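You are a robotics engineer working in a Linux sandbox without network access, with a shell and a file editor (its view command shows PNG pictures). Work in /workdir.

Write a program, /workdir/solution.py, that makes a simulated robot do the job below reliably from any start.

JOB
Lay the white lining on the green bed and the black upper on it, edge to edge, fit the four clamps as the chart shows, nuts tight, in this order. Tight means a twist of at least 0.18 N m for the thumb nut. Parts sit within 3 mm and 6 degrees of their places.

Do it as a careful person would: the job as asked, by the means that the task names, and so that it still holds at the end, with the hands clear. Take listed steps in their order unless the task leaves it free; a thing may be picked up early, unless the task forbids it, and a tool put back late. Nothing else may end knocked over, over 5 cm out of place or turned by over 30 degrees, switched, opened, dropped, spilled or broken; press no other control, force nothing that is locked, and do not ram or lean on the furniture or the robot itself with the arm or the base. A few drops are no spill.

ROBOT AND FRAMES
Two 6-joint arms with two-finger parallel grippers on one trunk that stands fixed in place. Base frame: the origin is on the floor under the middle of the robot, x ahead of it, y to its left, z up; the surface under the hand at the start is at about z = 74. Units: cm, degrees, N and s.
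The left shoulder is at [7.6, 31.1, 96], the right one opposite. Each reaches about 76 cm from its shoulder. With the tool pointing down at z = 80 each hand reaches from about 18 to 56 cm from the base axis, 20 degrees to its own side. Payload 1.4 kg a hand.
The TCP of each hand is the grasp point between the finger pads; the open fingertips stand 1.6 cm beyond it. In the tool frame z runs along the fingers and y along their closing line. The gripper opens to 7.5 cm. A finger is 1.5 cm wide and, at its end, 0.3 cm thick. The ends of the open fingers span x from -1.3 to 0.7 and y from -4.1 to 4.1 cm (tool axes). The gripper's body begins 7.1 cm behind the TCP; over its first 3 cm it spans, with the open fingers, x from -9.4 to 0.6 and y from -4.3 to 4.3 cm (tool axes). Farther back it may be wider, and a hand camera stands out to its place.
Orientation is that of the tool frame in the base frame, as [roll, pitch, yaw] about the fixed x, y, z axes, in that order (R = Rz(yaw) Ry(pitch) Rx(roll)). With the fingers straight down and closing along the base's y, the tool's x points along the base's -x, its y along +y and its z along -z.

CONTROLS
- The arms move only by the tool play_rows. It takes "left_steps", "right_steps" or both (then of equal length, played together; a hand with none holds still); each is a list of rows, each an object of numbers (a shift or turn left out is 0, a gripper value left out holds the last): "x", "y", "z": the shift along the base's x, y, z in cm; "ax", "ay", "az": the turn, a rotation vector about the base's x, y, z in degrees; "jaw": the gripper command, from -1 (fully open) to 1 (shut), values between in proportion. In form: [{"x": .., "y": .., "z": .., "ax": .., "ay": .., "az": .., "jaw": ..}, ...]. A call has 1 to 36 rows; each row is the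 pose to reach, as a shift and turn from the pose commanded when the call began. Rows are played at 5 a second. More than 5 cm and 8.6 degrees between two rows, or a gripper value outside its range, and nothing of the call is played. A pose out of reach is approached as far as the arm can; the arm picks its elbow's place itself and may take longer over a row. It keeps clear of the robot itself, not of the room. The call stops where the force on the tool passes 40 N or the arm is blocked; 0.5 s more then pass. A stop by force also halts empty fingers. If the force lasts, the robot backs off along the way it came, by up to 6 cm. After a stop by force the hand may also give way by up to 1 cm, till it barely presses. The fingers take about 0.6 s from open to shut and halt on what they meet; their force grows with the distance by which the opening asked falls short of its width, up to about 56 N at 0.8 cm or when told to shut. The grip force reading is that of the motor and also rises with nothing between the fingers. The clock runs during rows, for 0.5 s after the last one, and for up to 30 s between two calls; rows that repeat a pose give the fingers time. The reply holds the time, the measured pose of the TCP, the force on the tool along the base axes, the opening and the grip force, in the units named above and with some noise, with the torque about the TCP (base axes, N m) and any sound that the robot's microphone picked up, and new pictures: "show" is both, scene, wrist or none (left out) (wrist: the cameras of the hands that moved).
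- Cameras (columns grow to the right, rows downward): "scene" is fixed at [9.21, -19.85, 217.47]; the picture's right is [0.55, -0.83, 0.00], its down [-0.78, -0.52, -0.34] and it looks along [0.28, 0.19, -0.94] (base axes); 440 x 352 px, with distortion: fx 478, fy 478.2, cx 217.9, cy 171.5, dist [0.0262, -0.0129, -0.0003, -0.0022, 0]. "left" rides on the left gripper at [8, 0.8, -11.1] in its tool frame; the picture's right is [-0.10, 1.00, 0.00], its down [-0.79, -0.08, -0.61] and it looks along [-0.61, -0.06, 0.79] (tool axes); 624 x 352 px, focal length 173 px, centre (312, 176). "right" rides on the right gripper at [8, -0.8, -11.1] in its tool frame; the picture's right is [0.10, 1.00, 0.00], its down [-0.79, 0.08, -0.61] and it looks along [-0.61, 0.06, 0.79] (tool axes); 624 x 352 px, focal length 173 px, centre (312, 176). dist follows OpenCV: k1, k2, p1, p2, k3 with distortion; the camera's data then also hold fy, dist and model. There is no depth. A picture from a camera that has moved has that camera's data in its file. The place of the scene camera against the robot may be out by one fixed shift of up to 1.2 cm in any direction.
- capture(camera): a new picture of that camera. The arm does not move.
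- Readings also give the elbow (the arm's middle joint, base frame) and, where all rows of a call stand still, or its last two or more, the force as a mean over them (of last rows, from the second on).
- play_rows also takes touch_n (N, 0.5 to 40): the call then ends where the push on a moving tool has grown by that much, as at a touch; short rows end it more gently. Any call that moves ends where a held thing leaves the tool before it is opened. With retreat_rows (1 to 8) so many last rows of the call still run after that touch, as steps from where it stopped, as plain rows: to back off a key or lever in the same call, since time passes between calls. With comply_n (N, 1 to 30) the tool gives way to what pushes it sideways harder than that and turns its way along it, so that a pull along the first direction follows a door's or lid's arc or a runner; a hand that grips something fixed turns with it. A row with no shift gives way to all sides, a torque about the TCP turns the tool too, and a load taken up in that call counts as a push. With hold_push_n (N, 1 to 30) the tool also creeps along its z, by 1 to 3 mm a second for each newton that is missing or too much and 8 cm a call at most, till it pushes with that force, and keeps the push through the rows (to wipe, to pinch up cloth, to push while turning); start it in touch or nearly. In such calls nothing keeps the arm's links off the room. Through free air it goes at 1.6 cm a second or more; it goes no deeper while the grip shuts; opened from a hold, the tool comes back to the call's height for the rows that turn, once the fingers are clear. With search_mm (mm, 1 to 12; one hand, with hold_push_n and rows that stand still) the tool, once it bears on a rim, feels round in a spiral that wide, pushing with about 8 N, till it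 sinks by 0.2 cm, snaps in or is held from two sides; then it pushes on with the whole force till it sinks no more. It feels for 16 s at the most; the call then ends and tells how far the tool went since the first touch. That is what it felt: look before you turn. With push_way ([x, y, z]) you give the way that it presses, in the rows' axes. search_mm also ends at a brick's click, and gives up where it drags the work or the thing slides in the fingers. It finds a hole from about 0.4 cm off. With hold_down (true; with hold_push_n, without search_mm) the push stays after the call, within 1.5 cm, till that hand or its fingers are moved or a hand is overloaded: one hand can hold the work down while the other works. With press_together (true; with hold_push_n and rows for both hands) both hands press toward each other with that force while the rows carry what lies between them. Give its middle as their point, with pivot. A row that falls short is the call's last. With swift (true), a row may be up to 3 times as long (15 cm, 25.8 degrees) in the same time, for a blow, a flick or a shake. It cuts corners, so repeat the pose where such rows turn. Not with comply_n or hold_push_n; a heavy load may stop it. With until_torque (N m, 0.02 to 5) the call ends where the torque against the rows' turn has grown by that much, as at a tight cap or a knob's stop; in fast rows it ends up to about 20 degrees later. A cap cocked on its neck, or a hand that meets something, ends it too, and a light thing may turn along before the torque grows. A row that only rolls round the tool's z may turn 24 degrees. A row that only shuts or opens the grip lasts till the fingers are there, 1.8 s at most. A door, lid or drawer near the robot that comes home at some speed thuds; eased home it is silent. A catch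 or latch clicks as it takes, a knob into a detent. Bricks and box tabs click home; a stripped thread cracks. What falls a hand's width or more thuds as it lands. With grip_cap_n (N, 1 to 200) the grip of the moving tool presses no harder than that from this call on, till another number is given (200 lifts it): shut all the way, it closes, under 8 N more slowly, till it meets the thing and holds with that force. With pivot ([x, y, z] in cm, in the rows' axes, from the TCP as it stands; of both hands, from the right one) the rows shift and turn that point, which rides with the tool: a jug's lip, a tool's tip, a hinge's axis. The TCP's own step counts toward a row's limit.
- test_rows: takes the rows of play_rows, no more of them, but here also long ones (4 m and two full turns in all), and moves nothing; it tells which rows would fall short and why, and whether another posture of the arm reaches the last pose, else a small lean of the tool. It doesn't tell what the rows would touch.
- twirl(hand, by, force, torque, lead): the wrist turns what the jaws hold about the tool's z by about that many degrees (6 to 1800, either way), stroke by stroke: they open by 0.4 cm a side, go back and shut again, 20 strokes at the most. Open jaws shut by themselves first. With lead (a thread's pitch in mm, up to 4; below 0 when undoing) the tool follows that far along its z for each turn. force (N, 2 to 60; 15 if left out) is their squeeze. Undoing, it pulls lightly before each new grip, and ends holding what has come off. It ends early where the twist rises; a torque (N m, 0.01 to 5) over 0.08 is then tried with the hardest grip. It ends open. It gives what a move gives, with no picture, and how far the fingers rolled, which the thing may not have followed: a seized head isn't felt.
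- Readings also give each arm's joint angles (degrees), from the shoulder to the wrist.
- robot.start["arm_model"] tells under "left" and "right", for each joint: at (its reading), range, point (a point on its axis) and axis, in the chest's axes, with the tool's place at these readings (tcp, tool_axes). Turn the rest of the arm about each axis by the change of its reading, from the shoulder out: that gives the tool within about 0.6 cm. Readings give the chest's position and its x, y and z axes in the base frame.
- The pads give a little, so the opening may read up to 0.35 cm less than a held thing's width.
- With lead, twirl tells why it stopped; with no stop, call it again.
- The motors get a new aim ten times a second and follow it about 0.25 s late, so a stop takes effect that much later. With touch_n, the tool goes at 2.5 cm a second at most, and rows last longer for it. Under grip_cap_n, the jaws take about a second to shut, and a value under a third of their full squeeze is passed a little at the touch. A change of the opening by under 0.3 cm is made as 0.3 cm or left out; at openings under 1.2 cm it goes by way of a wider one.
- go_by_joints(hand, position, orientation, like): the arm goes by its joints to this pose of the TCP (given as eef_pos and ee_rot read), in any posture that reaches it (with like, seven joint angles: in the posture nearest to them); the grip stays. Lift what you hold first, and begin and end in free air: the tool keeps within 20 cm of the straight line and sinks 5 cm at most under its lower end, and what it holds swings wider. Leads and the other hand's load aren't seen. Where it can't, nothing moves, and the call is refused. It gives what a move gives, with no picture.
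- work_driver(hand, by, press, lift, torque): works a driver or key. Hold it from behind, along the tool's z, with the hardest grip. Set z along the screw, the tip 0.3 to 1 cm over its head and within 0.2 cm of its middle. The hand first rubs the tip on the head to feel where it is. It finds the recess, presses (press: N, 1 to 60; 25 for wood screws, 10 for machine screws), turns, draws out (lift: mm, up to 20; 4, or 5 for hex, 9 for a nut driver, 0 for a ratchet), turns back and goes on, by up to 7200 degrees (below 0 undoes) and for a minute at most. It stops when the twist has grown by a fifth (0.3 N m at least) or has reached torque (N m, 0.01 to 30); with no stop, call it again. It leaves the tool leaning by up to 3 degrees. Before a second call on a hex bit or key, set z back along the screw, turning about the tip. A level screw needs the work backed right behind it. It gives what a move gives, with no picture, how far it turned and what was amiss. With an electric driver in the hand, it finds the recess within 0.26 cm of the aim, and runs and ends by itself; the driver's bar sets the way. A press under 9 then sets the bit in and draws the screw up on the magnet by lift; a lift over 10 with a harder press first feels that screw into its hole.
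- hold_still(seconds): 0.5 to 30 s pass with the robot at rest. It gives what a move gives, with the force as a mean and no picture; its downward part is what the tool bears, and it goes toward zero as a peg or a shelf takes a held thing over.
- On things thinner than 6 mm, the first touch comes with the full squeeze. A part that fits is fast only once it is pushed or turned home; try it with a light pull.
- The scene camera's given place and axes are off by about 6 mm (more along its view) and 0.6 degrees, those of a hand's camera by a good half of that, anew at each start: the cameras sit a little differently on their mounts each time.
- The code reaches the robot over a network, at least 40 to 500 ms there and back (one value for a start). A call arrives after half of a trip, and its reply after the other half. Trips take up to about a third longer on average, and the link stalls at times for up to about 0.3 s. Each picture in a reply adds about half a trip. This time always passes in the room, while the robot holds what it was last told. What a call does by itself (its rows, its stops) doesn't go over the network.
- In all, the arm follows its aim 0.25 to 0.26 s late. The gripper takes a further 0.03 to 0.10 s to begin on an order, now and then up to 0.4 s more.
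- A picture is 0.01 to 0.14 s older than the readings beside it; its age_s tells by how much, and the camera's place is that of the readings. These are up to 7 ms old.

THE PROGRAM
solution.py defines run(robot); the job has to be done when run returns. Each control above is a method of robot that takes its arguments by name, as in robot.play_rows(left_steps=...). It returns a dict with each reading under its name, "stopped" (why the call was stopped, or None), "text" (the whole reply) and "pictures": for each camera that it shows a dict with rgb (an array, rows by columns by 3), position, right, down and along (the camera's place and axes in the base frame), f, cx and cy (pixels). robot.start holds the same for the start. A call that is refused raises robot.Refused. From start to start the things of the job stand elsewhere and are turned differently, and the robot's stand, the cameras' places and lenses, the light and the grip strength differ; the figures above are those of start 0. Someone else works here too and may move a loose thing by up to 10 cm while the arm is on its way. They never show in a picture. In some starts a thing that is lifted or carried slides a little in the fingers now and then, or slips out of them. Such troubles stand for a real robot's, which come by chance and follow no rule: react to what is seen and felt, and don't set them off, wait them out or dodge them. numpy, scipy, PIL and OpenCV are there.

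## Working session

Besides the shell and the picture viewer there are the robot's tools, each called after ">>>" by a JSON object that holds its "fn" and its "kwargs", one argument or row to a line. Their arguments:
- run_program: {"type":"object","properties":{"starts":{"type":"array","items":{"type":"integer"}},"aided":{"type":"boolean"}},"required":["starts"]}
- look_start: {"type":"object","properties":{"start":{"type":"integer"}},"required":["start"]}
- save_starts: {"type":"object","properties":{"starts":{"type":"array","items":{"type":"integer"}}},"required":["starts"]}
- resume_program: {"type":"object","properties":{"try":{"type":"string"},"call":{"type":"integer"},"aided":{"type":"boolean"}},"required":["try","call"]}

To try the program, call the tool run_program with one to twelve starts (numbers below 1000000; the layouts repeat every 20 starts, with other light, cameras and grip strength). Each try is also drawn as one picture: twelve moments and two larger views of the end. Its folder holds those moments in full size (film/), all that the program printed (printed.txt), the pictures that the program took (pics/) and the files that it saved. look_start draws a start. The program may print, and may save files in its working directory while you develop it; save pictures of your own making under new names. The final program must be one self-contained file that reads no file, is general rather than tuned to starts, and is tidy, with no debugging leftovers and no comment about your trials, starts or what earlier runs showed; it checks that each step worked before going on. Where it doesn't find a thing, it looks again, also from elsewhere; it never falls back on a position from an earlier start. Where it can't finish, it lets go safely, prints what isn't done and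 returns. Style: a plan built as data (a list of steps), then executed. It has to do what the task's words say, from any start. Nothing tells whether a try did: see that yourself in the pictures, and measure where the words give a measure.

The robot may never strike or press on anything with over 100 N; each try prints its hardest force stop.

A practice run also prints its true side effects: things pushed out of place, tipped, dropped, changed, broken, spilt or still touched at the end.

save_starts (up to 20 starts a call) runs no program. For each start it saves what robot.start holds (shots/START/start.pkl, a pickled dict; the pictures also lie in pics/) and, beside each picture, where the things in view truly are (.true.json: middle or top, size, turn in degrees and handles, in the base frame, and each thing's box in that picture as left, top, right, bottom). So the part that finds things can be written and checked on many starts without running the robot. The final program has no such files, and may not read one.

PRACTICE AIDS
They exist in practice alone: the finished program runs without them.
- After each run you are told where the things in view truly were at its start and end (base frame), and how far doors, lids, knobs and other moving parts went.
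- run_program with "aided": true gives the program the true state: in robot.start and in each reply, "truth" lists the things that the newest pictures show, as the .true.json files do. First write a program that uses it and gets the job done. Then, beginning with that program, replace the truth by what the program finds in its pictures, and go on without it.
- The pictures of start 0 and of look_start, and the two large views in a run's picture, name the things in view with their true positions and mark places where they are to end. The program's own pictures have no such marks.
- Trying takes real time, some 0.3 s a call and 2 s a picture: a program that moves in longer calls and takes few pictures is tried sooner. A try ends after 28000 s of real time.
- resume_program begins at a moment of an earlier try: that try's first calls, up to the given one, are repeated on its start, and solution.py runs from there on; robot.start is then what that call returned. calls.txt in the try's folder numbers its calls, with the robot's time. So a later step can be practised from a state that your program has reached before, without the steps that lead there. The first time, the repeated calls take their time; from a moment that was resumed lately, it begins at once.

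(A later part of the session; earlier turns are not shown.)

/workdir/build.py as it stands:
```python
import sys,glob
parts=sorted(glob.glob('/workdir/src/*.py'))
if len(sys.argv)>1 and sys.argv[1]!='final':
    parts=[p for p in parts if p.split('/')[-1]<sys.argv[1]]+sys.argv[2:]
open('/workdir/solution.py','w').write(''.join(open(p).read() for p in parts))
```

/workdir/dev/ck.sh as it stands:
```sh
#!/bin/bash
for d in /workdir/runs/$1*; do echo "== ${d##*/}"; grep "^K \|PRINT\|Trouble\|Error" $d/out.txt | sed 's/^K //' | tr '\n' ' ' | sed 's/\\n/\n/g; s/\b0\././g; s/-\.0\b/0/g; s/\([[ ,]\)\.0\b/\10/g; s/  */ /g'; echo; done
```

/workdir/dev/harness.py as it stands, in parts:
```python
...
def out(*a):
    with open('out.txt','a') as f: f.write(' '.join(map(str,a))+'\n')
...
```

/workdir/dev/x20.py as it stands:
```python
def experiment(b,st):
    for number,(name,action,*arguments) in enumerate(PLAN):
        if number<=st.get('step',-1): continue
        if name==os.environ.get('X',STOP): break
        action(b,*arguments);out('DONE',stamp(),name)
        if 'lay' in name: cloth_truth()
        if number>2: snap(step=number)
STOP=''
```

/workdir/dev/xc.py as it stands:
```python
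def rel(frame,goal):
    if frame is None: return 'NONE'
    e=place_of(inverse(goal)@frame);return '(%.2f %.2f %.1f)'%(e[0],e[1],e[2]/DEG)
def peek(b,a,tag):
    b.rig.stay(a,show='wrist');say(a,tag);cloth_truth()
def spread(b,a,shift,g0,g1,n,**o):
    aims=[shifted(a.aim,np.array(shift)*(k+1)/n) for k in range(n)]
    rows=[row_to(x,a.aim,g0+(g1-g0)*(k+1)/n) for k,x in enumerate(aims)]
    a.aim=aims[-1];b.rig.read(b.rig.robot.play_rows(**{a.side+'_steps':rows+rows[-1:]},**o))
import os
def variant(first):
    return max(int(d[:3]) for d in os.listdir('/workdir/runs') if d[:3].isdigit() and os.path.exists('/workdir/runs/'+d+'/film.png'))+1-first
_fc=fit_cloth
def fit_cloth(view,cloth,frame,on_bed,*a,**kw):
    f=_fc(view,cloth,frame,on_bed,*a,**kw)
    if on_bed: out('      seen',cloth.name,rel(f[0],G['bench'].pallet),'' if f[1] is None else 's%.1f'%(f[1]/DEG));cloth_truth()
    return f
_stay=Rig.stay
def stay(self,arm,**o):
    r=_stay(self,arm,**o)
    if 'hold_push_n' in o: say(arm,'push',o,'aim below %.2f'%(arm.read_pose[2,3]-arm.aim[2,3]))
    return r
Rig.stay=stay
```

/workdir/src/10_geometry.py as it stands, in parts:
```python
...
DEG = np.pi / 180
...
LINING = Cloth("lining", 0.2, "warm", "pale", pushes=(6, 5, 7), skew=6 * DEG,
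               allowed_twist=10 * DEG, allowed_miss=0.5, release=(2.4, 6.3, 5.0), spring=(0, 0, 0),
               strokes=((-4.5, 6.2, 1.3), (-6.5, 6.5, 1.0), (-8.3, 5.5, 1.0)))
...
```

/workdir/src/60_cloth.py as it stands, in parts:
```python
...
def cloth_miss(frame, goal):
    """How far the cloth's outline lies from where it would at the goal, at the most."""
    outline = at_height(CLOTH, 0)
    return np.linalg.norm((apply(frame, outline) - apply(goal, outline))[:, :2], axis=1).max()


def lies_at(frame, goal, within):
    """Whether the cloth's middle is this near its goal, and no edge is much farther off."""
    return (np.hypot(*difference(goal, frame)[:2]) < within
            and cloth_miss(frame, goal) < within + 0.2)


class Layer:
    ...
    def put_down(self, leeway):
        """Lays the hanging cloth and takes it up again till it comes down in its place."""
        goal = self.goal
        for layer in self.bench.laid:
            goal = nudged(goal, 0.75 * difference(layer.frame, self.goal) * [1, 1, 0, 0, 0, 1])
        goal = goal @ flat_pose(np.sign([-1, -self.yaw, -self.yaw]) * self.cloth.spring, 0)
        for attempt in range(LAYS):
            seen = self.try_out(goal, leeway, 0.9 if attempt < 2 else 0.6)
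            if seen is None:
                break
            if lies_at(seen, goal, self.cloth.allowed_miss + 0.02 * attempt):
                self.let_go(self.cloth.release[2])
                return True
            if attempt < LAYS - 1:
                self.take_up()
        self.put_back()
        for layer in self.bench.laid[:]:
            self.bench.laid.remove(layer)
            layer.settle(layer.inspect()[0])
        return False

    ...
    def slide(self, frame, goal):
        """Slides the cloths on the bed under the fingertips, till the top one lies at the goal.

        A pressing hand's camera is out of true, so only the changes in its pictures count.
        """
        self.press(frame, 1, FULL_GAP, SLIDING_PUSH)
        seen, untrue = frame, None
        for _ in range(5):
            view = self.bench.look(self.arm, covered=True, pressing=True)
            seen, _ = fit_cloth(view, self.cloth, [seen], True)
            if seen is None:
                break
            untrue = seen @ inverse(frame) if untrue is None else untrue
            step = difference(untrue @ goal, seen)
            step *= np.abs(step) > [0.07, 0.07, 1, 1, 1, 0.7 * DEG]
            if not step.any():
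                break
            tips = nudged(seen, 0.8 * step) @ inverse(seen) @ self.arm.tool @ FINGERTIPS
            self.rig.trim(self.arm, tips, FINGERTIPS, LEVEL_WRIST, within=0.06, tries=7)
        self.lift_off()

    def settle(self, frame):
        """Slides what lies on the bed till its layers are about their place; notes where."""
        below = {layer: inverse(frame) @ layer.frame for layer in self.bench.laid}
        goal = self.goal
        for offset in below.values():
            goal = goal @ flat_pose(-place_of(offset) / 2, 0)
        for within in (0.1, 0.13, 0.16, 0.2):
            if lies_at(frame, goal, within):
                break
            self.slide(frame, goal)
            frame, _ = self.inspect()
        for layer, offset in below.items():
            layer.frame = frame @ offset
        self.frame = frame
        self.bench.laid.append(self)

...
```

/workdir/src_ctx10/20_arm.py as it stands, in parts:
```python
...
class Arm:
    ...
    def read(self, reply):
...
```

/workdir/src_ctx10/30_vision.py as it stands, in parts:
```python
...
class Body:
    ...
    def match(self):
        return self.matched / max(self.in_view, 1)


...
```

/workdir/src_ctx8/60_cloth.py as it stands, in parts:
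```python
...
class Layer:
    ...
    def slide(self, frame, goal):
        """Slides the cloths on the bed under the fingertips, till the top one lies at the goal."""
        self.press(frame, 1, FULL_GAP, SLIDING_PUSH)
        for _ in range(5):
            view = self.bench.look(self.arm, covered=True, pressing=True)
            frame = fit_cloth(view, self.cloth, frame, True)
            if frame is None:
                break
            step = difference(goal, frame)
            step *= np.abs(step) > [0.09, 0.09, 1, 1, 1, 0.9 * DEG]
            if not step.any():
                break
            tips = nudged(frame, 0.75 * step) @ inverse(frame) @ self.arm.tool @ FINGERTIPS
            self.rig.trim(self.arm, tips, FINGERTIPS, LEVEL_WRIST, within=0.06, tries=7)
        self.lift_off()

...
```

```bash
cd /workdir && dev/ck.sh 067
```

```text
== 067_start100
l-pinchl x-6.0 p6 g4.02 FAIL l-pinchl x-6.0 p5 g0.27 T(.87 -.25 -8.3) t-8 s1.6 B(.43 .03 .2) t-7 s1.2 LAID I(.52 .25 -1.5) b0.11 [c0.5,.2 0,-.2 .4,.4 .8,-.4 .7,.6 top0.7] SMOOTH I(.51 -.55 -.4) b0.00 [c0.5,-.5 .4,-.4 .7,-.7 .7,-.6 .5,-.3 top0.3] SLIDE I(-.11 .01 -.4) b0.00 [c-.1,0 -.2,.2 0,-.1 .1,-.1 -.1,.2 top0.4] @100 t183 w355 L[c-.1,0 -.2,.2 0,-.1 .1,-.1 -.1,.2 top0.4] U[off] 
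 u-pinchr x-6.0 p9 g0.35 T(1.02 .16 1.2) t1 s0.8 B(.34 -.35 1.1) t2 s0.4 B(-.02 .13 .2) t2 s0.4 B(.01 .06 -.5) t2 s0.4 LAID I(-.08 .02 -.1) b0.00 [c-.1,.2 -.3,-.1 .1,.1 .1,.2 -.1,.6 top0.8] SMOOTH I(-.08 .03 -.1) b0.00 [c-.1,.2 -.3,-.1 .1,.1 .1,.3 -.1,.6 top0.8] @131 t260 w565 L[c-.1,0 -.2,.2 0,-.1 .1,-.1 -.1,.2 top0.3] U[c-.1,.2 -.3,-.1 .1,.1 .1,.3 -.1,.6 top0.8] 
 
== 067_start102
l-pinchl x-6.0 p6 g0.26 T(.41 -.32 -13.3) t-13 s1.6! BACK l-pinchl x-6.0 p5 g0.26 T(.43 -.50 -6.9) t-7 s1.6 B(.94 -1.18 .2) t-6 s1.6 B(-.39 .98 -3.0) t-9 s1.2 B(1.14 -.69 -7.8) t-17 s-.4! BACK OFFBED l-pinchl x-6.0 p7 g0.26 T(.57 -.18 -5.7) t-6 s1.2 B(1.05 -1.57 4.2) t-1 s1.6 B(-.19 1.16 -5.2) t-7 s0.8 B(-.12 .16 1.7) t-4 s1.2 LAID I(.01 .48 -.6) b0.21 [c-.1,.2 -.2,.1 -.6,.8 .2,-.8 .2,.3 top0.7] SMOOTH I(-.14 1.05 -3.1) b0.00 [c-.2,.9 -.8,.7 .3,.5 .3,1.0 -.3,1.4 top0.4] SLIDE I(-.07 -.01 -.3) b0.00 [c-.1,0 -.3,-.1 -.2,0 .2,-.5 0,.1 top0.4] @148 t336 w709 L[c-.1,0 -.3,-.1 -.2,0 .2,-.5 0,.1 top0.4] U[off] 
 u-pinchr x-6.0 p9 g0.35 T(1.00 .54 5.5) t6 s0 B(.40 -.44 .8) t6 s0 B(-.20 -.01 -.5) t5 s0.4 B(.12 .39 -.2) t5 s0 B(.08 .10 .1) t5 s0 LAID I(-.02 .03 -.4) b0.00 [c0.0,.1 -.2,0 .1,0 .1,.1 0,.4 top0.8] SMOOTH I(-.02 .04 -.4) b0.00 [c0.0,.1 -.2,0 .2,-.1 .1,.2 0,.4 top0.7] @185 t430 w946 L[c-.1,0 -.3,-.1 0,0 .2,-.4 0,.1 top0.3] U[c0.0,.1 -.2,0 .2,-.1 .1,.2 0,.4 top0.7] 
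 
== 067_start103
l-pinchl x-6.0 p6 g0.19 T(.78 -3.56 -46.8) t-47 s2.4! BACK l-pinchl x-6.0 p5 g0.27 T(1.08 -.10 -7.8) t-8 s1.2 B(.16 -.44 5.9) t-1 s1.6 B(-.08 .34 -1.3) t-3 s1.2 LAID I(.06 .40 -1.4) b0.23 [c0.0,.3 -.7,-.2 0,.6 .6,-.4 .3,.7 top1.0] SMOOTH I(.00 -.36 .5) b0.00 [c0.0,-.3 -.3,-.3 0,-.3 .3,-.8 .1,-.1 top0.4] SLIDE I(-.06 .07 -.1) b0.00 [c-.1,.1 -.3,.1 -.1,.1 .3,-.5 .1,.2 top0.4] @99 t204 w400 L[c-.1,.1 -.3,.1 -.1,.1 .3,-.5 .1,.2 top0.4] U[off] 
 u-pinchr x-6.0 p9 g0.38 T(.94 .58 7.8) t8 s0.8! BACK u-pinchr x-6.0 p11 g0.38 T(1.01 .38 4.4) t4 s1.2 B(.24 -.20 .1) t4 s0.8 B(.03 -.07 .2) t4 s0.8 LAID I(.01 -.10 .5) b0.02 [c0.0,0 -.2,-.2 -.2,.2 .1,-.3 .1,.3 top1.0] SMOOTH I(.02 -.09 .5) b0.00 [c0.0,0 -.1,-.2 -.1,.1 0,-.2 .1,.2 top0.8] @146 t324 w690 L[c-.1,.1 -.3,.1 -.1,.1 .3,-.4 0,.2 top0.3] U[c0.0,0 -.1,-.2 -.1,.1 0,-.2 .1,.2 top0.8] 
 
== 067_start113
l-pinchl x-6.0 p6 g0.25 T(.02 -3.09 -24.8) t-25 s2.4! BACK l-pinchl x-6.0 p5 g0.25 T(.38 -.86 -8.2) t-8 s1.2 B(.66 .05 2.1) t-5 s1.6 B(-.28 .38 -3.9) t-9 s1.2 B(-.08 -.11 1.1) t-8 s1.2 LAID I(.01 .03 .2) b0.19 [c0.0,.1 -.3,-.1 -.2,.4 .2,-.6 .5,.4 top1.1] SMOOTH I(-.09 -.87 3.9) b0.00 [c-.1,-.7 .3,-.2 -.8,-.2 -.2,-1.6 .5,-1.1 top0.7] SLIDE I(-.10 .11 -1.0) b0.06 [c-.1,.1 -.4,0 -.1,.1 .1,-.2 .2,.3 top0.7] SLIDE I(.21 .36 -3.7) b0.00 [c0.2,.2 -.5,-.1 .5,0 .5,.2 .3,.7 top0.7] SLIDE I(-.04 .21 -2.6) b0.10 [c0.0,.1 -.6,-.1 .3,-.1 .3,.1 .2,.5 top0.7] SLIDE I(-.03 -.06 .9) b0.05 [c0.0,.1 -.2,.1 -.1,.1 .1,-.4 .3,.1 top0.7] @209 t294 w630 L[c0.0,.1 -.2,.1 -.1,.1 .1,-.4 .3,.1 top0.7] U[off] 
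 u-pinchr x-6.0 p9 g0.34 T(-.05 1.79 17.6) t18 s3.6! BACK u-pinchr x-6.0 p11 g0.37 T(1.32 .28 2.9) t3 s0.4 B(-.11 -.26 2.1) t5 s1.2 B(-.16 .00 .2) t5 s1.2 B(.06 -.08 .2) t5 s1.2 LAID I(.12 -.17 .3) b0.00 [c0.1,-.2 0,-.3 -.3,.2 .2,-.6 .2,0 top1.1] SMOOTH I(.16 -.18 .3) b0.00 [c0.1,-.2 .1,-.3 -.1,0 .2,-.4 .2,0 top1.0] SLIDE I(.15 -.18 .5) b0.00 [c0.1,-.1 .1,-.2 -.1,0 .2,-.4 .2,0 top1.0] @286 t436 w981 L[c0.0,.1 -.2,.2 0,.1 .1,-.3 .3,.1 top0.5] U[c0.1,-.1 .1,-.2 -.1,0 .2,-.4 .2,0 top1.0] 
 
== 067_start119
l-pinchl x-6.0 p6 g0.28 T(.41 -.38 -6.3) t-6 s1.6 B(.66 -.22 2.6) t-3 s1.6 B(-.16 .54 -3.8) t-7 s1.2 B(.48 -.66 3.9) t-3 s1.6 B(-.25 .32 -3.0) t-7 s0.8 B(.12 -.03 .5) t-6 s1.2 LAID I(.18 -.00 .1) b0.00 [c0.1,.1 -.3,-.2 0,.3 .4,-.4 .2,.5 top0.7] SMOOTH I(.05 -.90 3.6) b0.00 [c0.0,-.7 .3,-.4 -.7,-.2 -.1,-1.6 .3,-1.0 top0.5] SLIDE I(.00 -.08 .9) b0.00 [c0.0,0 -.2,0 -.2,.2 .1,-.4 .1,.2 top0.6] @93 t196 w401 L[c0.0,0 -.2,0 -.2,.2 .1,-.4 .1,.2 top0.6] U[off] 
 u-pinchr x-6.0 p9 g0.38 T(.84 -.23 2.5) t3 s0.8 B(.53 .21 .4) t3 s0.4 B(.05 -.00 .1) t3 s0.4 LAID I(.02 .06 -.4) b0.00 [c0.0,0 .1,-.1 -.2,.2 0,-.3 .2,.1 top0.8] SMOOTH I(.02 .04 -.5) b0.00 [c0.0,0 .1,0 -.1,.1 0,-.2 .1,.1 top0.7] @125 t267 w586 L[c0.0,0 -.1,.1 -.1,.2 .1,-.4 0,.2 top0.4] U[c0.0,0 .1,0 -.1,.1 0,-.2 .1,.1 top0.7] 
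 
```

```bash
cd /workdir && sed -n '/K SMOOTH/,/DONE.*lining/p' runs/067_start113/out.txt | sed '/DONE.*lining/q' | awk '/look/{printf "\n%s %s %s %s %s",$1,$5$6,$7,$8,$10; match($0,/yaw [-0-9.]+/); printf " %s",substr($0,RSTART,RLENGTH); match($0,/F \[[^]]*\]/); printf " %s",substr($0,RSTART,RLENGTH)} /seen/{printf " | %s %s %s",$3,$4,$5} /TRUE lining/{match($0,/\[\[.*\]\]/);split(substr($0,RSTART,RLENGTH),c,/[][, ]+/);match($0,/c \[.*/);printf " T %s yaw %.1f",substr($0,RSTART),(c[2]-c[4])/21.8*57.3} /K SLIDE/{printf " SLIDE"}' | sed 's/  */ /g'
```

```text
79 l[ 0.97 1.07 yaw yaw -14.8 F [-9.3 5.6 -0.6] | (-0.09 -0.87 3.9) T c [-0.1 -0.7] yaw 2.9
85 l[ 1.37 -0.71 yaw yaw 4.1 F [ 4.5 -1.7 5.4] | (-0.09 -0.92 4.4) T c [-0.1 -0.7] yaw 2.9
93 l[ 1.38 -0.03 yaw yaw 1.2 F [-1.2 -1.6 5. ] | (-0.15 -0.20 1.4) T c [-0.2 -0. ] yaw -0.3
101 l[ 1.45 0.09 ] yaw 0.5 F [-6.2 0.9 4.2] | (-0.12 -0.13 1.0) T c [-0.2 -0. ] yaw -0.5
104 l[ 1.48 0.11 yaw yaw 0.4 F [-0.7 -3.6 5.3] | (-0.10 -0.10 0.7) T c [-0.1 -0. ] yaw -0.8
108 l[ 1.5 0.13 yaw yaw 0.2 F [-4.7 1.6 6.2] | (0.00 0.29 -2.5) T c [-0.1 0.1] yaw -1.1 SLIDE
118 l[ 1.19 1.04 yaw yaw -15.0 F [-4.8 4.2 -3.8] | (-0.10 0.11 -1.0) T c [-0.1 0.1] yaw -0.8
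123 l[ 1.01 0.18 yaw yaw -1.1 F [ 1.4 -0.9 5. ] | (0.04 0.25 -2.6) T c [-0.1 0.1] yaw -0.8
131 l[ 1.04 0.16 yaw yaw -0.5 F [0. 2.4 5.5] | (-0.06 0.16 -1.3) T c [-0.1 0.1] yaw -0.5
138 l[ 1.15 0.15 yaw yaw -0.6 F [-0.3 -1.9 6.1] | (-0.03 0.03 -0.3) T c [ 0. -0.] yaw -0.5
146 l[ 1.21 0.21 ] yaw -1.4 F [-5.9 2.4 6.1] | (0.03 -0.09 0.7) T c [0. 0.1] yaw -1.1
149 l[ 1.31 0.31 yaw yaw -3.5 F [ 5.9 -7.3 6.4] | (0.16 0.17 -2.4) T c [0.1 0.1] yaw -2.1 SLIDE
159 l[ 1.36 1.09 yaw yaw -14.7 F [-0.3 0.1 -2.2] | (0.21 0.36 -3.7) T c [0.2 0.2] yaw -2.6
165 l[ 1.41 0.47 yaw yaw -3.8 F [-1.8 0.4 4.9] | (0.28 0.39 -3.9) T c [0.2 0.2] yaw -2.6
173 l[ 1.15 0.31 yaw yaw -0.9 F [ 3.2 -2.1 5.2] | (0.16 0.35 -2.6) T c [0.1 0.2] yaw -1.3
178 l[ 1.05 0.1 yaw yaw 1.0 F [3.4 0.3 5.8] | (0.16 0.08 0.1) T c [0.1 0.1] yaw -0.3
183 l[ 0.99 0.08 yaw yaw 0.8 F [ 7.1 -4. 4.9] | (0.06 -0.17 1.7) T c [ 0. -0.] yaw 0.0
189 l[ 1.03 0.22 yaw yaw -0.6 F [-1.2 -0.1 3.4] | (0.10 -0.16 0.8) T c [ 0.1 -0. ] yaw -0.8 SLIDE
197 l[ 1.11 1.05 yaw yaw -14.8 F [-6.5 5.4 -2.7] | (-0.04 0.21 -2.6) T c [0. 0.1] yaw -2.4
203 l[ 1.34 0.19 yaw yaw -2.4 F [ 1. -0.3 5.4] | (0.05 0.31 -3.5) T c [0. 0.1] yaw -2.1
206 l[ 1.29 0.08 yaw yaw -0.5 F [0.1 1.5 4.6] | (0.06 0.15 -1.4) T c [0. 0.1] yaw -0.3 SLIDE
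209 l[ 1.38 1.14 yaw yaw -14.8 F [ 4. -2.6 -1. ] | (-0.03 -0.06 0.9) T c [0. 0.1] yaw -0.3
```

```bash
cd /workdir && python3 - <<'EOF'
p='src/60_cloth.py';s=open(p).read()
s=s.replace("cloth_miss(frame, goal) < within + 0.2)","cloth_miss(frame, goal) < within + 0.25)").replace("1, 1, 1, 0.7 * DEG]","1, 1, 1, 0.9 * DEG]")
s=s.replace("for within in (0.1, 0.13, 0.16, 0.2):","for within in (0.11, 0.14, 0.17, 0.2, 0.22, 0.24):")
s=s.replace("0.9 if attempt < 2 else 0.6","0.8 if attempt < 2 else 0.55")
open(p,'w').write(s)
p='src/10_geometry.py';s=open(p).read()
s=s.replace("allowed_miss=0.5,","allowed_miss=0.6,")
open(p,'w').write(s)
EOF
cat src/70_parts.py src/75_fitter.py
```

```text
# ---------------------------------------------------------------- ways to move a clamp or a nut

HOVER = 3.5
TURNS = np.array([flat_pose([0, 0, yaw], 0) for yaw in np.arange(0, 360, 15) * DEG])
# Where a part may be set down to be taken anew, in the pallet's frame.
REST_PLACES = [(x, side * y) for side in (1, -1)
               for x, y in ((-3.3, 12.2), (-6, 21.5), (5, 22), (-3, 29), (6, 31))]
SHORTEST_STROKE, LONGEST_STROKE = 60 * DEG, 210 * DEG
RELAY_COST = 8.0
RAKED_RADIUS = 51.0


class Grasp:
    """The tool's pose in a part's frame, with the fingertips on the floor beside the part.

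    With a skew, the hand comes in turned by that much and the part swings round as it shuts.
    Only an exact grasp is good for setting the part on its stud.
    """

    def __init__(self, width, yaw, pitch, x=0.0, skew=0, exact=False):
        tool = tool_pose([0, 0, 0], yaw * DEG, pitch * DEG) @ pose([0, 0, -0.85])
        tool = shifted(tool, -UP * (apply(tool, FINGER)[:, 2].min() + 0.07))
        self.tool, self.before = (flat_pose([x, 0, angle], 0) @ tool for angle in (0, skew * DEG))
        self.width, self.exact = width, exact
        self.gap = min(width + 2.3 + abs(skew) / 15, FULL_GAP)
        self.cost = (pitch / 28) ** 2 + (skew / 25) ** 2 + 2 * (width > 5)


PITCHES = (-20, -10, 0, 8, 15, 22, 30, 37, 44)
GRASPS = {
    NUT: [Grasp(NUT.width, 0, pitch, exact=0 <= pitch <= 15) for pitch in PITCHES],
    CLAMP: [Grasp(CLAMP.width, yaw, pitch, -0.8, skew, exact=pitch <= 30 and not skew)
            for yaw in (0, 180) for pitch in PITCHES for skew in (0, -15, 15, -30, 30)
            if pitch >= 30 or not skew]
    + [Grasp(6.2, yaw, pitch, -0.1) for yaw in (-90, 90) for pitch in PITCHES if pitch < 30],
}


class Move:
    """A part, the arm and the grasp to take it with, and where it rests if not on its stud."""

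    def __init__(self, cost, arm, part, frame, grasp, rest):
        self.cost, self.arm, self.part, self.frame = cost, arm, part, frame
        self.grasp, self.rest = grasp, rest


class Planner:
    """Weighs the ways to bring a part to a stud: at once, or set down and taken anew."""

    def __init__(self, bench, kind, index):
        self.bench, self.kind, self.index, self.grasps = bench, kind, index, GRASPS[kind]
        self.hands = np.array([hand_points(grasp.gap) for grasp in self.grasps])
        self.failures = {arm: np.zeros(len(self.grasps)) for arm in bench.arms}

    def note_failure(self, move):
        self.failures[move.arm][self.grasps.index(move.grasp)] += 1

    def costs(self, arm, frames, taking, part=None):
        """What each grasp costs on a part in each of the frames, to take it or to set it down."""
        tools = frames[:, None] @ [grasp.before if taking else grasp.tool for grasp in self.grasps]
        costs = np.maximum(arm.strain(tools), arm.strain(pose(HOVER * UP) @ tools))
        rows, columns = np.nonzero(np.isfinite(costs))
        room = self.bench.clearance(tools[rows, columns], self.hands[columns], part,
                                    frames[rows, 2, 3])
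        costs[rows, columns] += np.where(room > 0.5, 2 * np.maximum(1.5 - room, 0), np.inf)
        return costs + taking * (self.failures[arm] ** 2 + [grasp.cost for grasp in self.grasps])

    def allows(self, arm, grasp, frame, part):
        return np.isfinite(self.costs(arm, frame[None], True, part)[0, self.grasps.index(grasp)])

    def stroke(self, arm, tool):
        """The nut's yaws between which the arm can turn it, greater first, and the strain of it."""
        seat = self.bench.seat(self.index, STUD_TOP_Z)
        yaws = arm.bearing(seat[:3, 3]) + np.arange(110, -111, -5) * DEG
        tools = np.array([flat_pose([*seat[:2, 3], yaw], seat[2, 3]) for yaw in yaws]) @ tool
        strain = arm.strain(tools)
        good = (strain < 0.9) & arm.reaches(pose(2 * UP) @ tools) & arm.reaches(pose(-UP) @ tools)
        labels = ndimage.label(good)[0]
        run = good & (labels == np.bincount(labels, good).argmax())
        if run.sum() * 5 * DEG <= SHORTEST_STROKE:
            return 0, -SHORTEST_STROKE, np.inf
        return yaws[run][0], max(yaws[run][-1], yaws[run][0] - LONGEST_STROKE), strain[run].mean()

    def seat_costs(self, arm):
        """What it costs with each grasp to set the part on its stud."""
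        if self.kind is CLAMP:
            costs = 3 * self.costs(arm, self.bench.seat(self.index, PLATE_Z)[None], False)[0]
        else:
            first, last, strain = np.array([self.stroke(arm, grasp.tool)
                                            for grasp in self.grasps]).T
            costs = 12 * (LONGEST_STROKE / (first - last) - 1 + strain)
        return costs + [grasp.cost if grasp.exact else np.inf for grasp in self.grasps]

    def rests(self):
        """The frames in which a part can rest, and for each arm what each grasp costs there.

        That includes the cost of taking it on from there, by a second rest if need be.
        """
        places = apply(self.bench.pallet, at_height(REST_PLACES, 0))
        frames = np.array([pose([*place[:2], self.bench.floor(place)]) @ TURNS for place in places])
        frames = frames.reshape(-1, 4, 4)
        room = self.bench.clearance(frames, self.kind.corners, None, frames[:, 2, 3])
        crowding = np.where(room > 0.7, np.maximum(2 - room, 0), np.inf)[:, None]
        arms = self.bench.arms
        taking = {arm: self.costs(arm, frames, True) for arm in arms}
        setting = {arm: self.costs(arm, frames, False) + crowding for arm in arms}
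        ahead = seat = {arm: self.seat_costs(arm) for arm in arms}
        for _ in range(2):
            onward = np.min([(taking[arm] + ahead[arm]).min(1) for arm in arms], 0)
            if self.kind is NUT:
                onward = onward.reshape(len(places), -1).min(1).repeat(len(TURNS))
            costs = {arm: RELAY_COST + setting[arm] + onward[:, None] for arm in arms}
            ahead = {arm: np.minimum(seat[arm], costs[arm].min(0)) for arm in arms}
        return frames, costs

    def best_move(self):
        """The cheapest next move of any known part; None if there is none."""
        rests, rest_costs = self.rests()
        moves = []
        for arm in self.bench.arms:
            ahead = np.vstack([self.seat_costs(arm), rest_costs[arm]])
            for part in self.bench.loose:
                if part.kind is self.kind:
                    frames = part.frame @ (TURNS if self.kind is NUT else TURNS[:1])
                    costs = self.costs(arm, frames, True, part) + ahead.min(0)
                    turned, grasp = np.unravel_index(costs.argmin(), costs.shape)
                    rest = ahead[:, grasp].argmin()
                    far = np.linalg.norm((part.position - self.bench.pallet[:3, 3])[:2]) / 30
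                    moves.append(Move(costs.min() + far + 2 * (not part.sure), arm, part,
                                      frames[turned], self.grasps[grasp],
                                      rests[rest - 1] if rest else None))
        return min((move for move in moves if np.isfinite(move.cost)),
                   key=lambda move: move.cost, default=None)

    def raking(self, arm, part, rolls=np.arange(-105, 106, 15) * DEG):
        """The tool with its shut fingertips behind the part, or else on it, to draw it nearer.

        Also gives where it ends, and its roll; gives None if that can't be done.
        """
        middle = apply(part.frame, [-0.5 * (self.kind is CLAMP), 0, 0.9])
        outward, hand = arm.outward(middle), hand_points(0)
        along, across = np.abs(outward @ part.frame[:3, :2])
        edge = 1 / max(along / self.kind.half_length, 2 * across / self.kind.width)
        stroke = np.clip(arm.radius(middle) - RAKED_RADIUS, 5, 12) * outward
        choices = np.array([(roll, lean) for roll in rolls for lean in np.arange(0, 59, 2) * DEG])
        for beyond in (edge + 1, edge + 0.3, 0.4):
            tools = np.array([arm.leaned(tool_pose(middle + beyond * outward,
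                                                   arm.bearing(middle) + roll), lean)
                              for roll, lean in choices]) @ inverse(FINGERTIPS)
            ways = [pose(shift) @ tools
                    for shift in (0.4 * outward, HOVER * UP, -stroke / 2, -stroke)]
            room = np.min([arm.reaches(way, 0) * self.bench.clearance(
                way, hand[hand[:, 2] < -1.5], part) for way in ways], 0)
            if room.max() > 1:
                best = np.where(room > 1, np.minimum(room, 2) - 3 * choices[:, 1], -9).argmax()
                return tools[best], shifted(tools[best], -stroke), choices[best, 0]

    def best_rest(self, arm, grasp):
        rests, costs = self.rests()
        costs = costs[arm][:, self.grasps.index(grasp)]
        if not np.isfinite(costs.min()):
            raise Trouble("there is no room to set the %s down" % self.kind.name)
        return rests[costs.argmin()]


# ---------------------------------------------------------------- fitting a clamp or a nut

MOVES, SEARCHES, OFFERS, TAPS, STROKES = 24, 6, 6, 8, 45
FULL_GRIP = 200
RUNNING_GAP, FREE_GAP = NUT.width - 0.55, NUT.width + 1.5
TIGHT = 0.18


def likeliest_spot(misses, reach):
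    """Where best to aim beside a stud as it is seen, given the spots that were not in its reach."""
    spots = np.moveaxis(np.mgrid[-0.8:0.81:0.04, -0.8:0.81:0.04], 0, -1)
    chance = (1 + (spots ** 2).sum(-1) / 0.3 ** 2) ** -3
    for miss in misses:
        chance *= 1 - 0.75 * np.exp(-(np.linalg.norm(spots - miss, axis=-1) / reach) ** 4)
    return spots.reshape(-1, 2)[ndimage.gaussian_filter(chance, 3).argmax()]


class Fitter:
    """Takes a clamp or a nut off the table and fits it on one stud."""

    kind = None

    def __init__(self, bench, index):
        self.bench, self.rig, self.index = bench, bench.rig, index
        self.planner = Planner(bench, self.kind, index)
        self.arm = self.grasp = self.held = None
        self.misses = {arm: [] for arm in bench.arms}
        self.drifts = []

    @property
    def holds(self):
        return abs(self.arm.gap - self.grasp.width) < 0.45

    @property
    def frame(self):
        """The frame of the held part, at its foot."""
        return self.arm.tool @ self.held

    @property
    def height(self):
        return self.frame[2, 3]

    def recognise(self, view, position):
        """The loose part at this position, with what the view adds to it; None if it is gone."""
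        self.bench.notice(view)
        return next((part for part in self.bench.loose
                     if part.kind is self.kind and part.is_at(position, 2.5)), None)

    def find_again(self, move):
        """Goes over the part and looks. Its frame for the grasp, or None if it isn't as planned."""
        arm, part, frame = self.arm, move.part, move.frame
        for height in (HOVER,) if part.sure else (10, HOVER):
            tool = frame @ self.grasp.before
            back = arm.outward(tool[:3, 3]) * (HOVER - height) / 2
            self.bench.travel(arm, arm.eased(shifted(tool, height * UP + back)),
                              gap=self.grasp.gap, show="wrist")
            view = self.bench.look(arm)
            part = self.recognise(view, frame[:3, 3])
            if part is None or not part.sure and height == HOVER:
                self.bench.forget(frame[:3, 3])
                return None
            seen = fit_part(view, self.kind, part.frame, flat_spread(1, 0.2), (6, 4, 3, 2))
            step = difference(seen.frame, frame) * [1, 1, 1, 0, 0, self.kind is CLAMP]
            frame = nudged(frame, step)
            if (abs(step[5]) > 25 * DEG or seen.match < 0.5 and height == HOVER
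                    or not self.planner.allows(arm, self.grasp, frame, part)):
                return None
        self.bench.loose.remove(part)
        return arm.tool @ inverse(view.tool) @ frame

    def see_held(self, view):
        """The held part's pose in the tool frame as the view shows it; None if it is askew."""
        world, view.camera = view.camera, self.grasp.tool @ view.mount
        frame = self.fit_held(view) if self.holds else None
        view.camera = world
        return None if frame is None else inverse(self.grasp.tool) @ frame

    def take(self, move):
        """Picks the part up, fingertips on the floor, so that its height in the hand is known."""
        self.arm, self.grasp = arm, grasp = move.arm, move.grasp
        frame = self.find_again(move)
        if frame is None:
            return False
        tool = frame @ grasp.before
        self.rig.go(arm, shifted(tool, HOVER * UP), shifted(tool, 2.1 * UP), stride=1.5)
        self.rig.trim(arm, shifted(tool, 2.1 * UP), within=0.15, tries=2)
        self.rig.press(arm, tool, 1.5, stride=0.9)
        self.rig.stay(arm, hold=1, gap=0, grip_cap_n=FULL_GRIP,
                      show="wrist" if move.rest is None else "none")
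        if not self.holds:
            self.let_go(grasp.gap)
            self.look_round()
            return False
        self.held = self.see_held(self.rig.view(arm)) if move.rest is None else None
        self.bench.held[arm] = self.kind, inverse(grasp.tool)
        self.rig.go(arm, shifted(tool, HOVER * UP), stride=1.5)
        return True

    def let_go(self, gap):
        self.bench.held.pop(self.arm, None)
        self.rig.relax(self.arm, gap=gap)
        tool = self.arm.tool
        self.rig.go(self.arm, shifted(tool, 2 * UP), self.arm.eased(shifted(tool, HOVER * UP)),
                    stride=1.2, show="wrist")

    def look_round(self):
        self.bench.notice(self.bench.look(self.arm))

    def set_down(self, rest):
        tool = rest @ self.grasp.tool
        self.bench.travel(self.arm, shifted(tool, HOVER * UP))
        if self.holds:
            self.rig.press(self.arm, tool, 1.0, stride=0.9)
            self.let_go(self.grasp.gap)
            self.bench.loose.append(Part(self.kind, rest))
            self.look_round()

    def rake(self, part):
        """Draws a part that no grasp reaches nearer, with the fingertips. Tells if it tried."""
        self.arm = arm = min(self.bench.arms, key=lambda arm: arm.radius(part.position))
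        raking = self.planner.raking(arm, part)
        if raking is None:
            return False
        lookout = shifted(raking[0], 7 * UP - 4 * arm.outward(part.position))
        self.bench.travel(arm, arm.eased(lookout), gap=0, show="wrist")
        view = self.bench.look(arm)
        seen = self.recognise(view, part.position)
        if seen is None or not seen.sure:
            self.bench.forget(part.position)
            return True
        raking = self.planner.raking(arm, seen, raking[2:])
        if raking is not None:
            first, last = (arm.tool @ inverse(view.tool) @ tool for tool in raking[:2])
            self.rig.go(arm, shifted(first, HOVER * UP), shifted(first, 2 * UP), stride=1.5)
            self.rig.press(arm, first, 2.5)
            stroke = difference(last, first)[:3]
            self.rig.play({arm: between(arm.aim, shifted(arm.aim, stroke), 0.7)})
            self.rig.relax(arm)
            self.rig.go(arm, shifted(arm.tool, 2 * UP + 0.7 * unit(-stroke)),
                        shifted(arm.tool, 7 * UP), stride=2, show="wrist")
            self.bench.loose.remove(seen)
            self.look_round()
        return True

    def offer(self, yaw):
        """Holds the part just over its stud. Gives its frame on the stud; None if it has slid."""
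        arm = self.arm
        top = flat_pose([*self.bench.seat(self.index, 0)[:2, 3], yaw], STUD_TOP_Z)
        tool = shifted(top, 0.6 * UP) @ inverse(self.held)
        if np.linalg.norm(difference(tool, arm.tool)[:2]) > 2:
            self.bench.travel(arm, shifted(tool, 1.4 * UP))
        else:
            self.rig.go(arm, shifted(arm.tool, (STUD_TOP_Z + 2 - self.height) * UP),
                        shifted(tool, 1.4 * UP), stride=1.2)
        self.rig.go(arm, tool, stride=0.5, hold=2, show="wrist")
        view = self.rig.view(arm)
        held = self.see_held(view)
        if held is None or np.linalg.norm(difference(held, self.held)[:3]) > 0.2:
            return None
        view.hide(apply(held, self.kind.corners), view.mount)
        self.bench.look(arm, view)
        return arm.tool @ inverse(view.tool) @ top

    def tap(self, top, spot):
        """Sets the part down at this spot beside the stud's top as seen; gives where it landed."""
        aim = spot - np.sum(self.drifts, 0) / (len(self.drifts) + 1)
        self.rig.tap(self.arm, shifted(top, [*aim, 0]), self.held)
        landed = difference(self.frame, top)[:2]
        self.drifts.append(landed - aim)
        return landed

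    def lower(self, z, force):
        """Lowers the part straight down to this height, and tells whether it got there."""
        self.rig.press(self.arm, shifted(self.arm.tool, (z - self.height) * UP), force, 0.4)
        return self.height < z + 0.3

    def twist(self, axis, angle, stride=7 * DEG, **options):
        """Turns the held part about the upright through this point, aiming for its height."""
        yaws = place_of(self.frame)[2] + np.linspace(0, angle, 2 + int(abs(angle) / stride))[1:]
        tools = [flat_pose([*axis[:2], yaw], axis[2]) @ inverse(self.held) for yaw in yaws]
        return self.rig.go(self.arm, *tools, pressing=True, **options)

    def carry_out(self, move):
        """Makes one move; tells whether the part is on its stud after it."""
        self.drifts = []
        taken = self.take(move)
        if taken and self.held is not None and self.mount():
            return True
        if not taken or move.rest is None:
            self.planner.note_failure(move)
        if taken and self.holds:
            self.set_down(self.planner.best_rest(self.arm, self.grasp)
                          if move.rest is None else move.rest)
        return False

    def recover(self, trouble):
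        """Gets the hand free after a move that it couldn't finish."""
        print("Trying another way, as %s." % trouble)
        if self.arm in self.bench.held and self.holds:
            self.set_down(self.planner.best_rest(self.arm, self.grasp))

    def run(self):
        searches = 0
        for _ in range(MOVES):
            move = self.planner.best_move()
            try:
                if move is not None and self.carry_out(move):
                    self.bench.fitted.append((self.kind, self.index))
                    return
                parts = [part for part in self.bench.loose if part.kind is self.kind]
                if move is None and not any(self.rake(part) for part in parts):
                    if searches == SEARCHES:
                        break
                    self.bench.search(searches)
                    searches += 1
            except Trouble as trouble:
                if move is not None:
                    self.planner.note_failure(move)
                self.recover(trouble)
            if self.bench.held.pop(self.arm, None):
                print("A %s has slipped out of the fingers." % self.kind.name)
                self.bench.search(1)
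        raise Trouble("no %s can be brought onto this stud" % self.kind.name)


class ClampFitter(Fitter):
    """Sets a clamp over its stud and its pin, down onto the plate."""

    kind = CLAMP

    def fit_held(self, view):
        spread = np.array([0.7, 0.1, 0.01, 0, 0, 2 * DEG])
        part = max((fit_part(view, CLAMP, pose([x, 0, 0]), spread, (6, 4, 3, 2, 2))
                    for x in (0, -0.5, 0.5)), key=lambda part: part.match)
        return part.frame if part.match > 0.55 else None

    def find_stud(self, top):
        """Taps round the stud's top till the clamp sinks over it."""
        for _ in range(TAPS):
            landed = self.tap(top, likeliest_spot(self.misses[self.arm], 0.15))
            if self.height < top[2, 3] - 0.15:
                if self.lower(top[2, 3] - 0.75, 1.5):
                    return True
                top = shifted(top, (self.height - top[2, 3]) * UP)
            self.misses[self.arm].append(landed)
        return False

    def find_pin(self, top):
        """Lowers the clamp on its stud, turning it to and fro if it comes down on the pin."""
        axis = self.frame[:3, 3]
        for angle in np.array([0, 2, -2, 4, -4, 7, -7]) * DEG:
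            if angle:
                self.twist([*axis[:2], self.height - 0.3], angle - difference(self.frame, top)[5])
            if np.hypot(*difference(self.frame, top)[:2]) > 0.8:
                return False
            if self.lower(PLATE_Z, 3):
                return True
        return False

    def mount(self):
        for _ in range(OFFERS):
            top = self.offer(place_of(self.bench.seat(self.index, 0))[2])
            if top is None:
                return False
            if self.find_stud(top) and self.find_pin(top):
                self.let_go(CLAMP.width + 1.5)
                return True
            self.rig.relax(self.arm)
        return False


class NutFitter(Fitter):
    """Starts a nut on its stud, runs it down stroke by stroke, and tightens it."""

    kind = NUT
    first = last = axis = None

    def fit_held(self, view):
        """Finds the nut's far rim; the jaws centre it sideways."""
        shifts, rim = np.outer(np.arange(-1, 1.01, 0.02), [1, 0, 0]), circle(1, 72)[np.r_[-8:9]]
        inner, outer = (view.sample(view.channels["brass"], view.project(
            shifts[:, None] + at_height(radius * rim, 1.34))[0]) for radius in (1.08, 1.32))
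        contrast = (inner - outer).mean(1)
        return pose(shifts[contrast.argmax()]) if contrast.max() > 3 else None

    def start(self):
        """Turns the nut onto the thread, till a light pull doesn't lift it."""
        for _ in range(OFFERS):
            top = self.offer(self.first)
            if top is None:
                return False
            spot = likeliest_spot(self.misses[self.arm], 0.25)
            for attempt in range(TAPS):
                landed = self.tap(top, spot)
                if np.linalg.norm(landed - spot) < 0.12 + 0.015 * attempt:
                    break
            self.axis = top[:3, 3] + [*landed, 0]
            self.twist(self.axis - 0.7 * UP, max(self.last - self.first, -110 * DEG))
            before = self.height
            self.rig.go(self.arm, shifted(self.arm.tool, 1.1 * UP), stride=0.5, pressing=True,
                        hold=2)
            if self.holds and self.height < before + 0.5:
                return True
            self.misses[self.arm].append(landed)
        return False

    def swing(self, yaw, gap, **options):
        """Sets the fingers to this gap, and swings the hand round the stud to this yaw."""
        arm, middle = self.arm, (self.first + self.last) / 2
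        now = middle + wrapped(place_of(self.frame)[2] - middle)
        yaws = np.linspace(now, yaw, 2 + int(abs(yaw - now) / (20 * DEG)))[1:]
        tools = [flat_pose([*self.axis[:2], part], self.axis[2]) @ inverse(self.held)
                 for part in yaws]
        aims, runs = self.rig.route(arm, tools, 3.5, swift=True)
        arrived = self.rig.play({arm: [arm.aim] + aims}, gap=gap, swift=True, **options)
        if arrived and gap > NUT.width:
            arm.infer_aim(runs)
        return arrived

    def tighten(self):
        """Turns the nut on in small steps with the full grip; tells whether it got tight."""
        self.swing(min(self.first, (self.first + self.last) / 2 + 50 * DEG), FREE_GAP)
        self.rig.stay(self.arm, hold=1, gap=0)
        firm = 0
        for _ in range(int(min(self.first - self.last, 110 * DEG) / (7 * DEG))):
            self.twist(self.axis, -6 * DEG, hold=2)
            firm += self.arm.moment[2] > 1.8 * TIGHT
            if self.arm.moment[2] > 2.7 * TIGHT or firm == 5:
                return True
        return False

    def mount(self):
        self.first, self.last, _ = self.planner.stroke(self.arm, self.grasp.tool)
        if not self.start():
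            return False
        self.bench.held.pop(self.arm)
        self.rig.relax(self.arm)
        for _ in range(STROKES):
            self.swing(self.first, FREE_GAP)
            ran = self.swing(self.last, RUNNING_GAP, until_torque=0.2)
            if not ran or self.arm.moment[2] > 1.5 * TIGHT:
                self.rig.relax(self.arm)
                if self.tighten():
                    self.let_go(FREE_GAP)
                    return True
        self.let_go(FREE_GAP)
        raise Trouble("a nut doesn't get tight")
```

```bash
cd /workdir && cat > dev/pk.sh <<'EOF'
#!/bin/bash
# one line per fitted part
for d in /workdir/runs/$1*; do echo "== ${d##*/}"; awk '
/MOVE/{printf "%s:%s%s ",$2,$3,($0~/seat/?"":">rest")}
/NOT AS PLANNED/{printf "NAP "} /TAKE False/{printf "TAKEFAIL "} /HELD None/{printf "HELDNONE "} / SLID$/{printf "SLID "}
/ offer /{printf "o"} / tap /{printf "."} /lower False/{printf "x"} /STARTED False/{printf "NOSTART "}
/RAKE/{printf "RAKE "} /PRINT|Trouble|Error/{printf "%s ",substr($0,1,110)}
/ twist -6 /{match($0,/Mz [-0-9.]+/);mz=substr($0,RSTART+3,RLENGTH-3)}
/FITTED/{printf " %s%s@%s%s",substr($5,1,1),$6,$2,($5=="nut"?" Mz" mz:"")} /seat est-true/{match($0,/\[[^]]*\]/);s=substr($0,RSTART,RLENGTH);gsub(/ +/," ",s);printf " %s | ",s}
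/^END/{printf "%s",$0}' $d/out.txt | sed 's/\b0\././g; s/  */ /g'; echo; done
EOF
chmod +x dev/pk.sh; dev/pk.sh 062_start0; dev/pk.sh 062_start3; dev/pk.sh 062_start9
```

```text
== 062_start0
l:y-0p8 o. c2@t364 [ .08 -.18 -.03] | l:y180p15>rest r:y-0p30 o. c3@t419 [ .09 .12 -.03] | l:y-0p30 o... c0@t456 [-.01 .1 -.03] | l:y-0p37>rest r:y-0p8 o. c1@t515 [ .09 .04 -.03] | r:y-0p22>rest l:y-0p8 o. n2@t655 Mz0.56 [-. -.08 -.03] | r:y-0p0 o..o. n3@t795 Mz0.41 [ . .12 -.03] | r:y-0p30>rest l:y-0p0 o. n0@t937 Mz0.49 [ .05 .02 -.03] | r:y-0p37>rest r:y-0p0 o. n1@t1073 Mz0.54 [ .05 .02 -.03] | END 469 t1079 w2034
== 062_start3
l:y-0p8 o. c2@t349 [ .08 -.08 -.03] | r:y180p44>rest r:y-0p8 o.. c3@t423 [-.02 .12 -.03] | l:y-90p22>rest l:y-0p8 o. c0@t482 [-.01 -. -.03] | RAKE l:y180p37s15>rest l:y180p8 o.. c1@t567 [-.01 -.06 -.03] | r:y-0p22>rest l:y-0p8 o. n2@t732 Mz0.53 [ . -.08 -.03] | r:y-0p0 o.. n3@t871 Mz0.55 [-. .12 -.03] | r:y-0p8 o. n0@t1013 Mz0.5 [ .05 .02 -.03] | r:y-0p0 o.. n1@t1160 Mz0.56 [ .05 .02 -.03] | END 428 t1166 w2246
== 062_start9
l:y-0p8 o. c2@t339 [ .09 -.18 -.03] | l:y180p30 o. c3@t370 [ .08 .02 -.03] | l:y-0p30 o........o. c0@t421 [-.01 -. -.03] | RAKE RAKE l:y180p30 o. c1@t474 [ .09 .04 -.03] | r:y-0p15>rest l:y-0p0 o.... n2@t650 Mz0.51 [ . -.08 -.03] | r:y-0p0 o.. n3@t794 Mz0.54 [-. .12 -.03] | r:y-0p30>rest l:y-0p0 o.... n0@t959 Mz0.51 [ .05 .02 -.03] | r:y-0p0 SLID NOSTART r:y-0p8 o. n1@t1117 Mz0.49 [ .05 .02 -.03] | END 441 t1124 w2194
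```

```bash
cd /workdir && python3 build.py 99 dev/harness.py dev/xc.py dev/xp.py dev/xk.py dev/x20.py && python3 -c "import solution"
```

```text
(no output)
```

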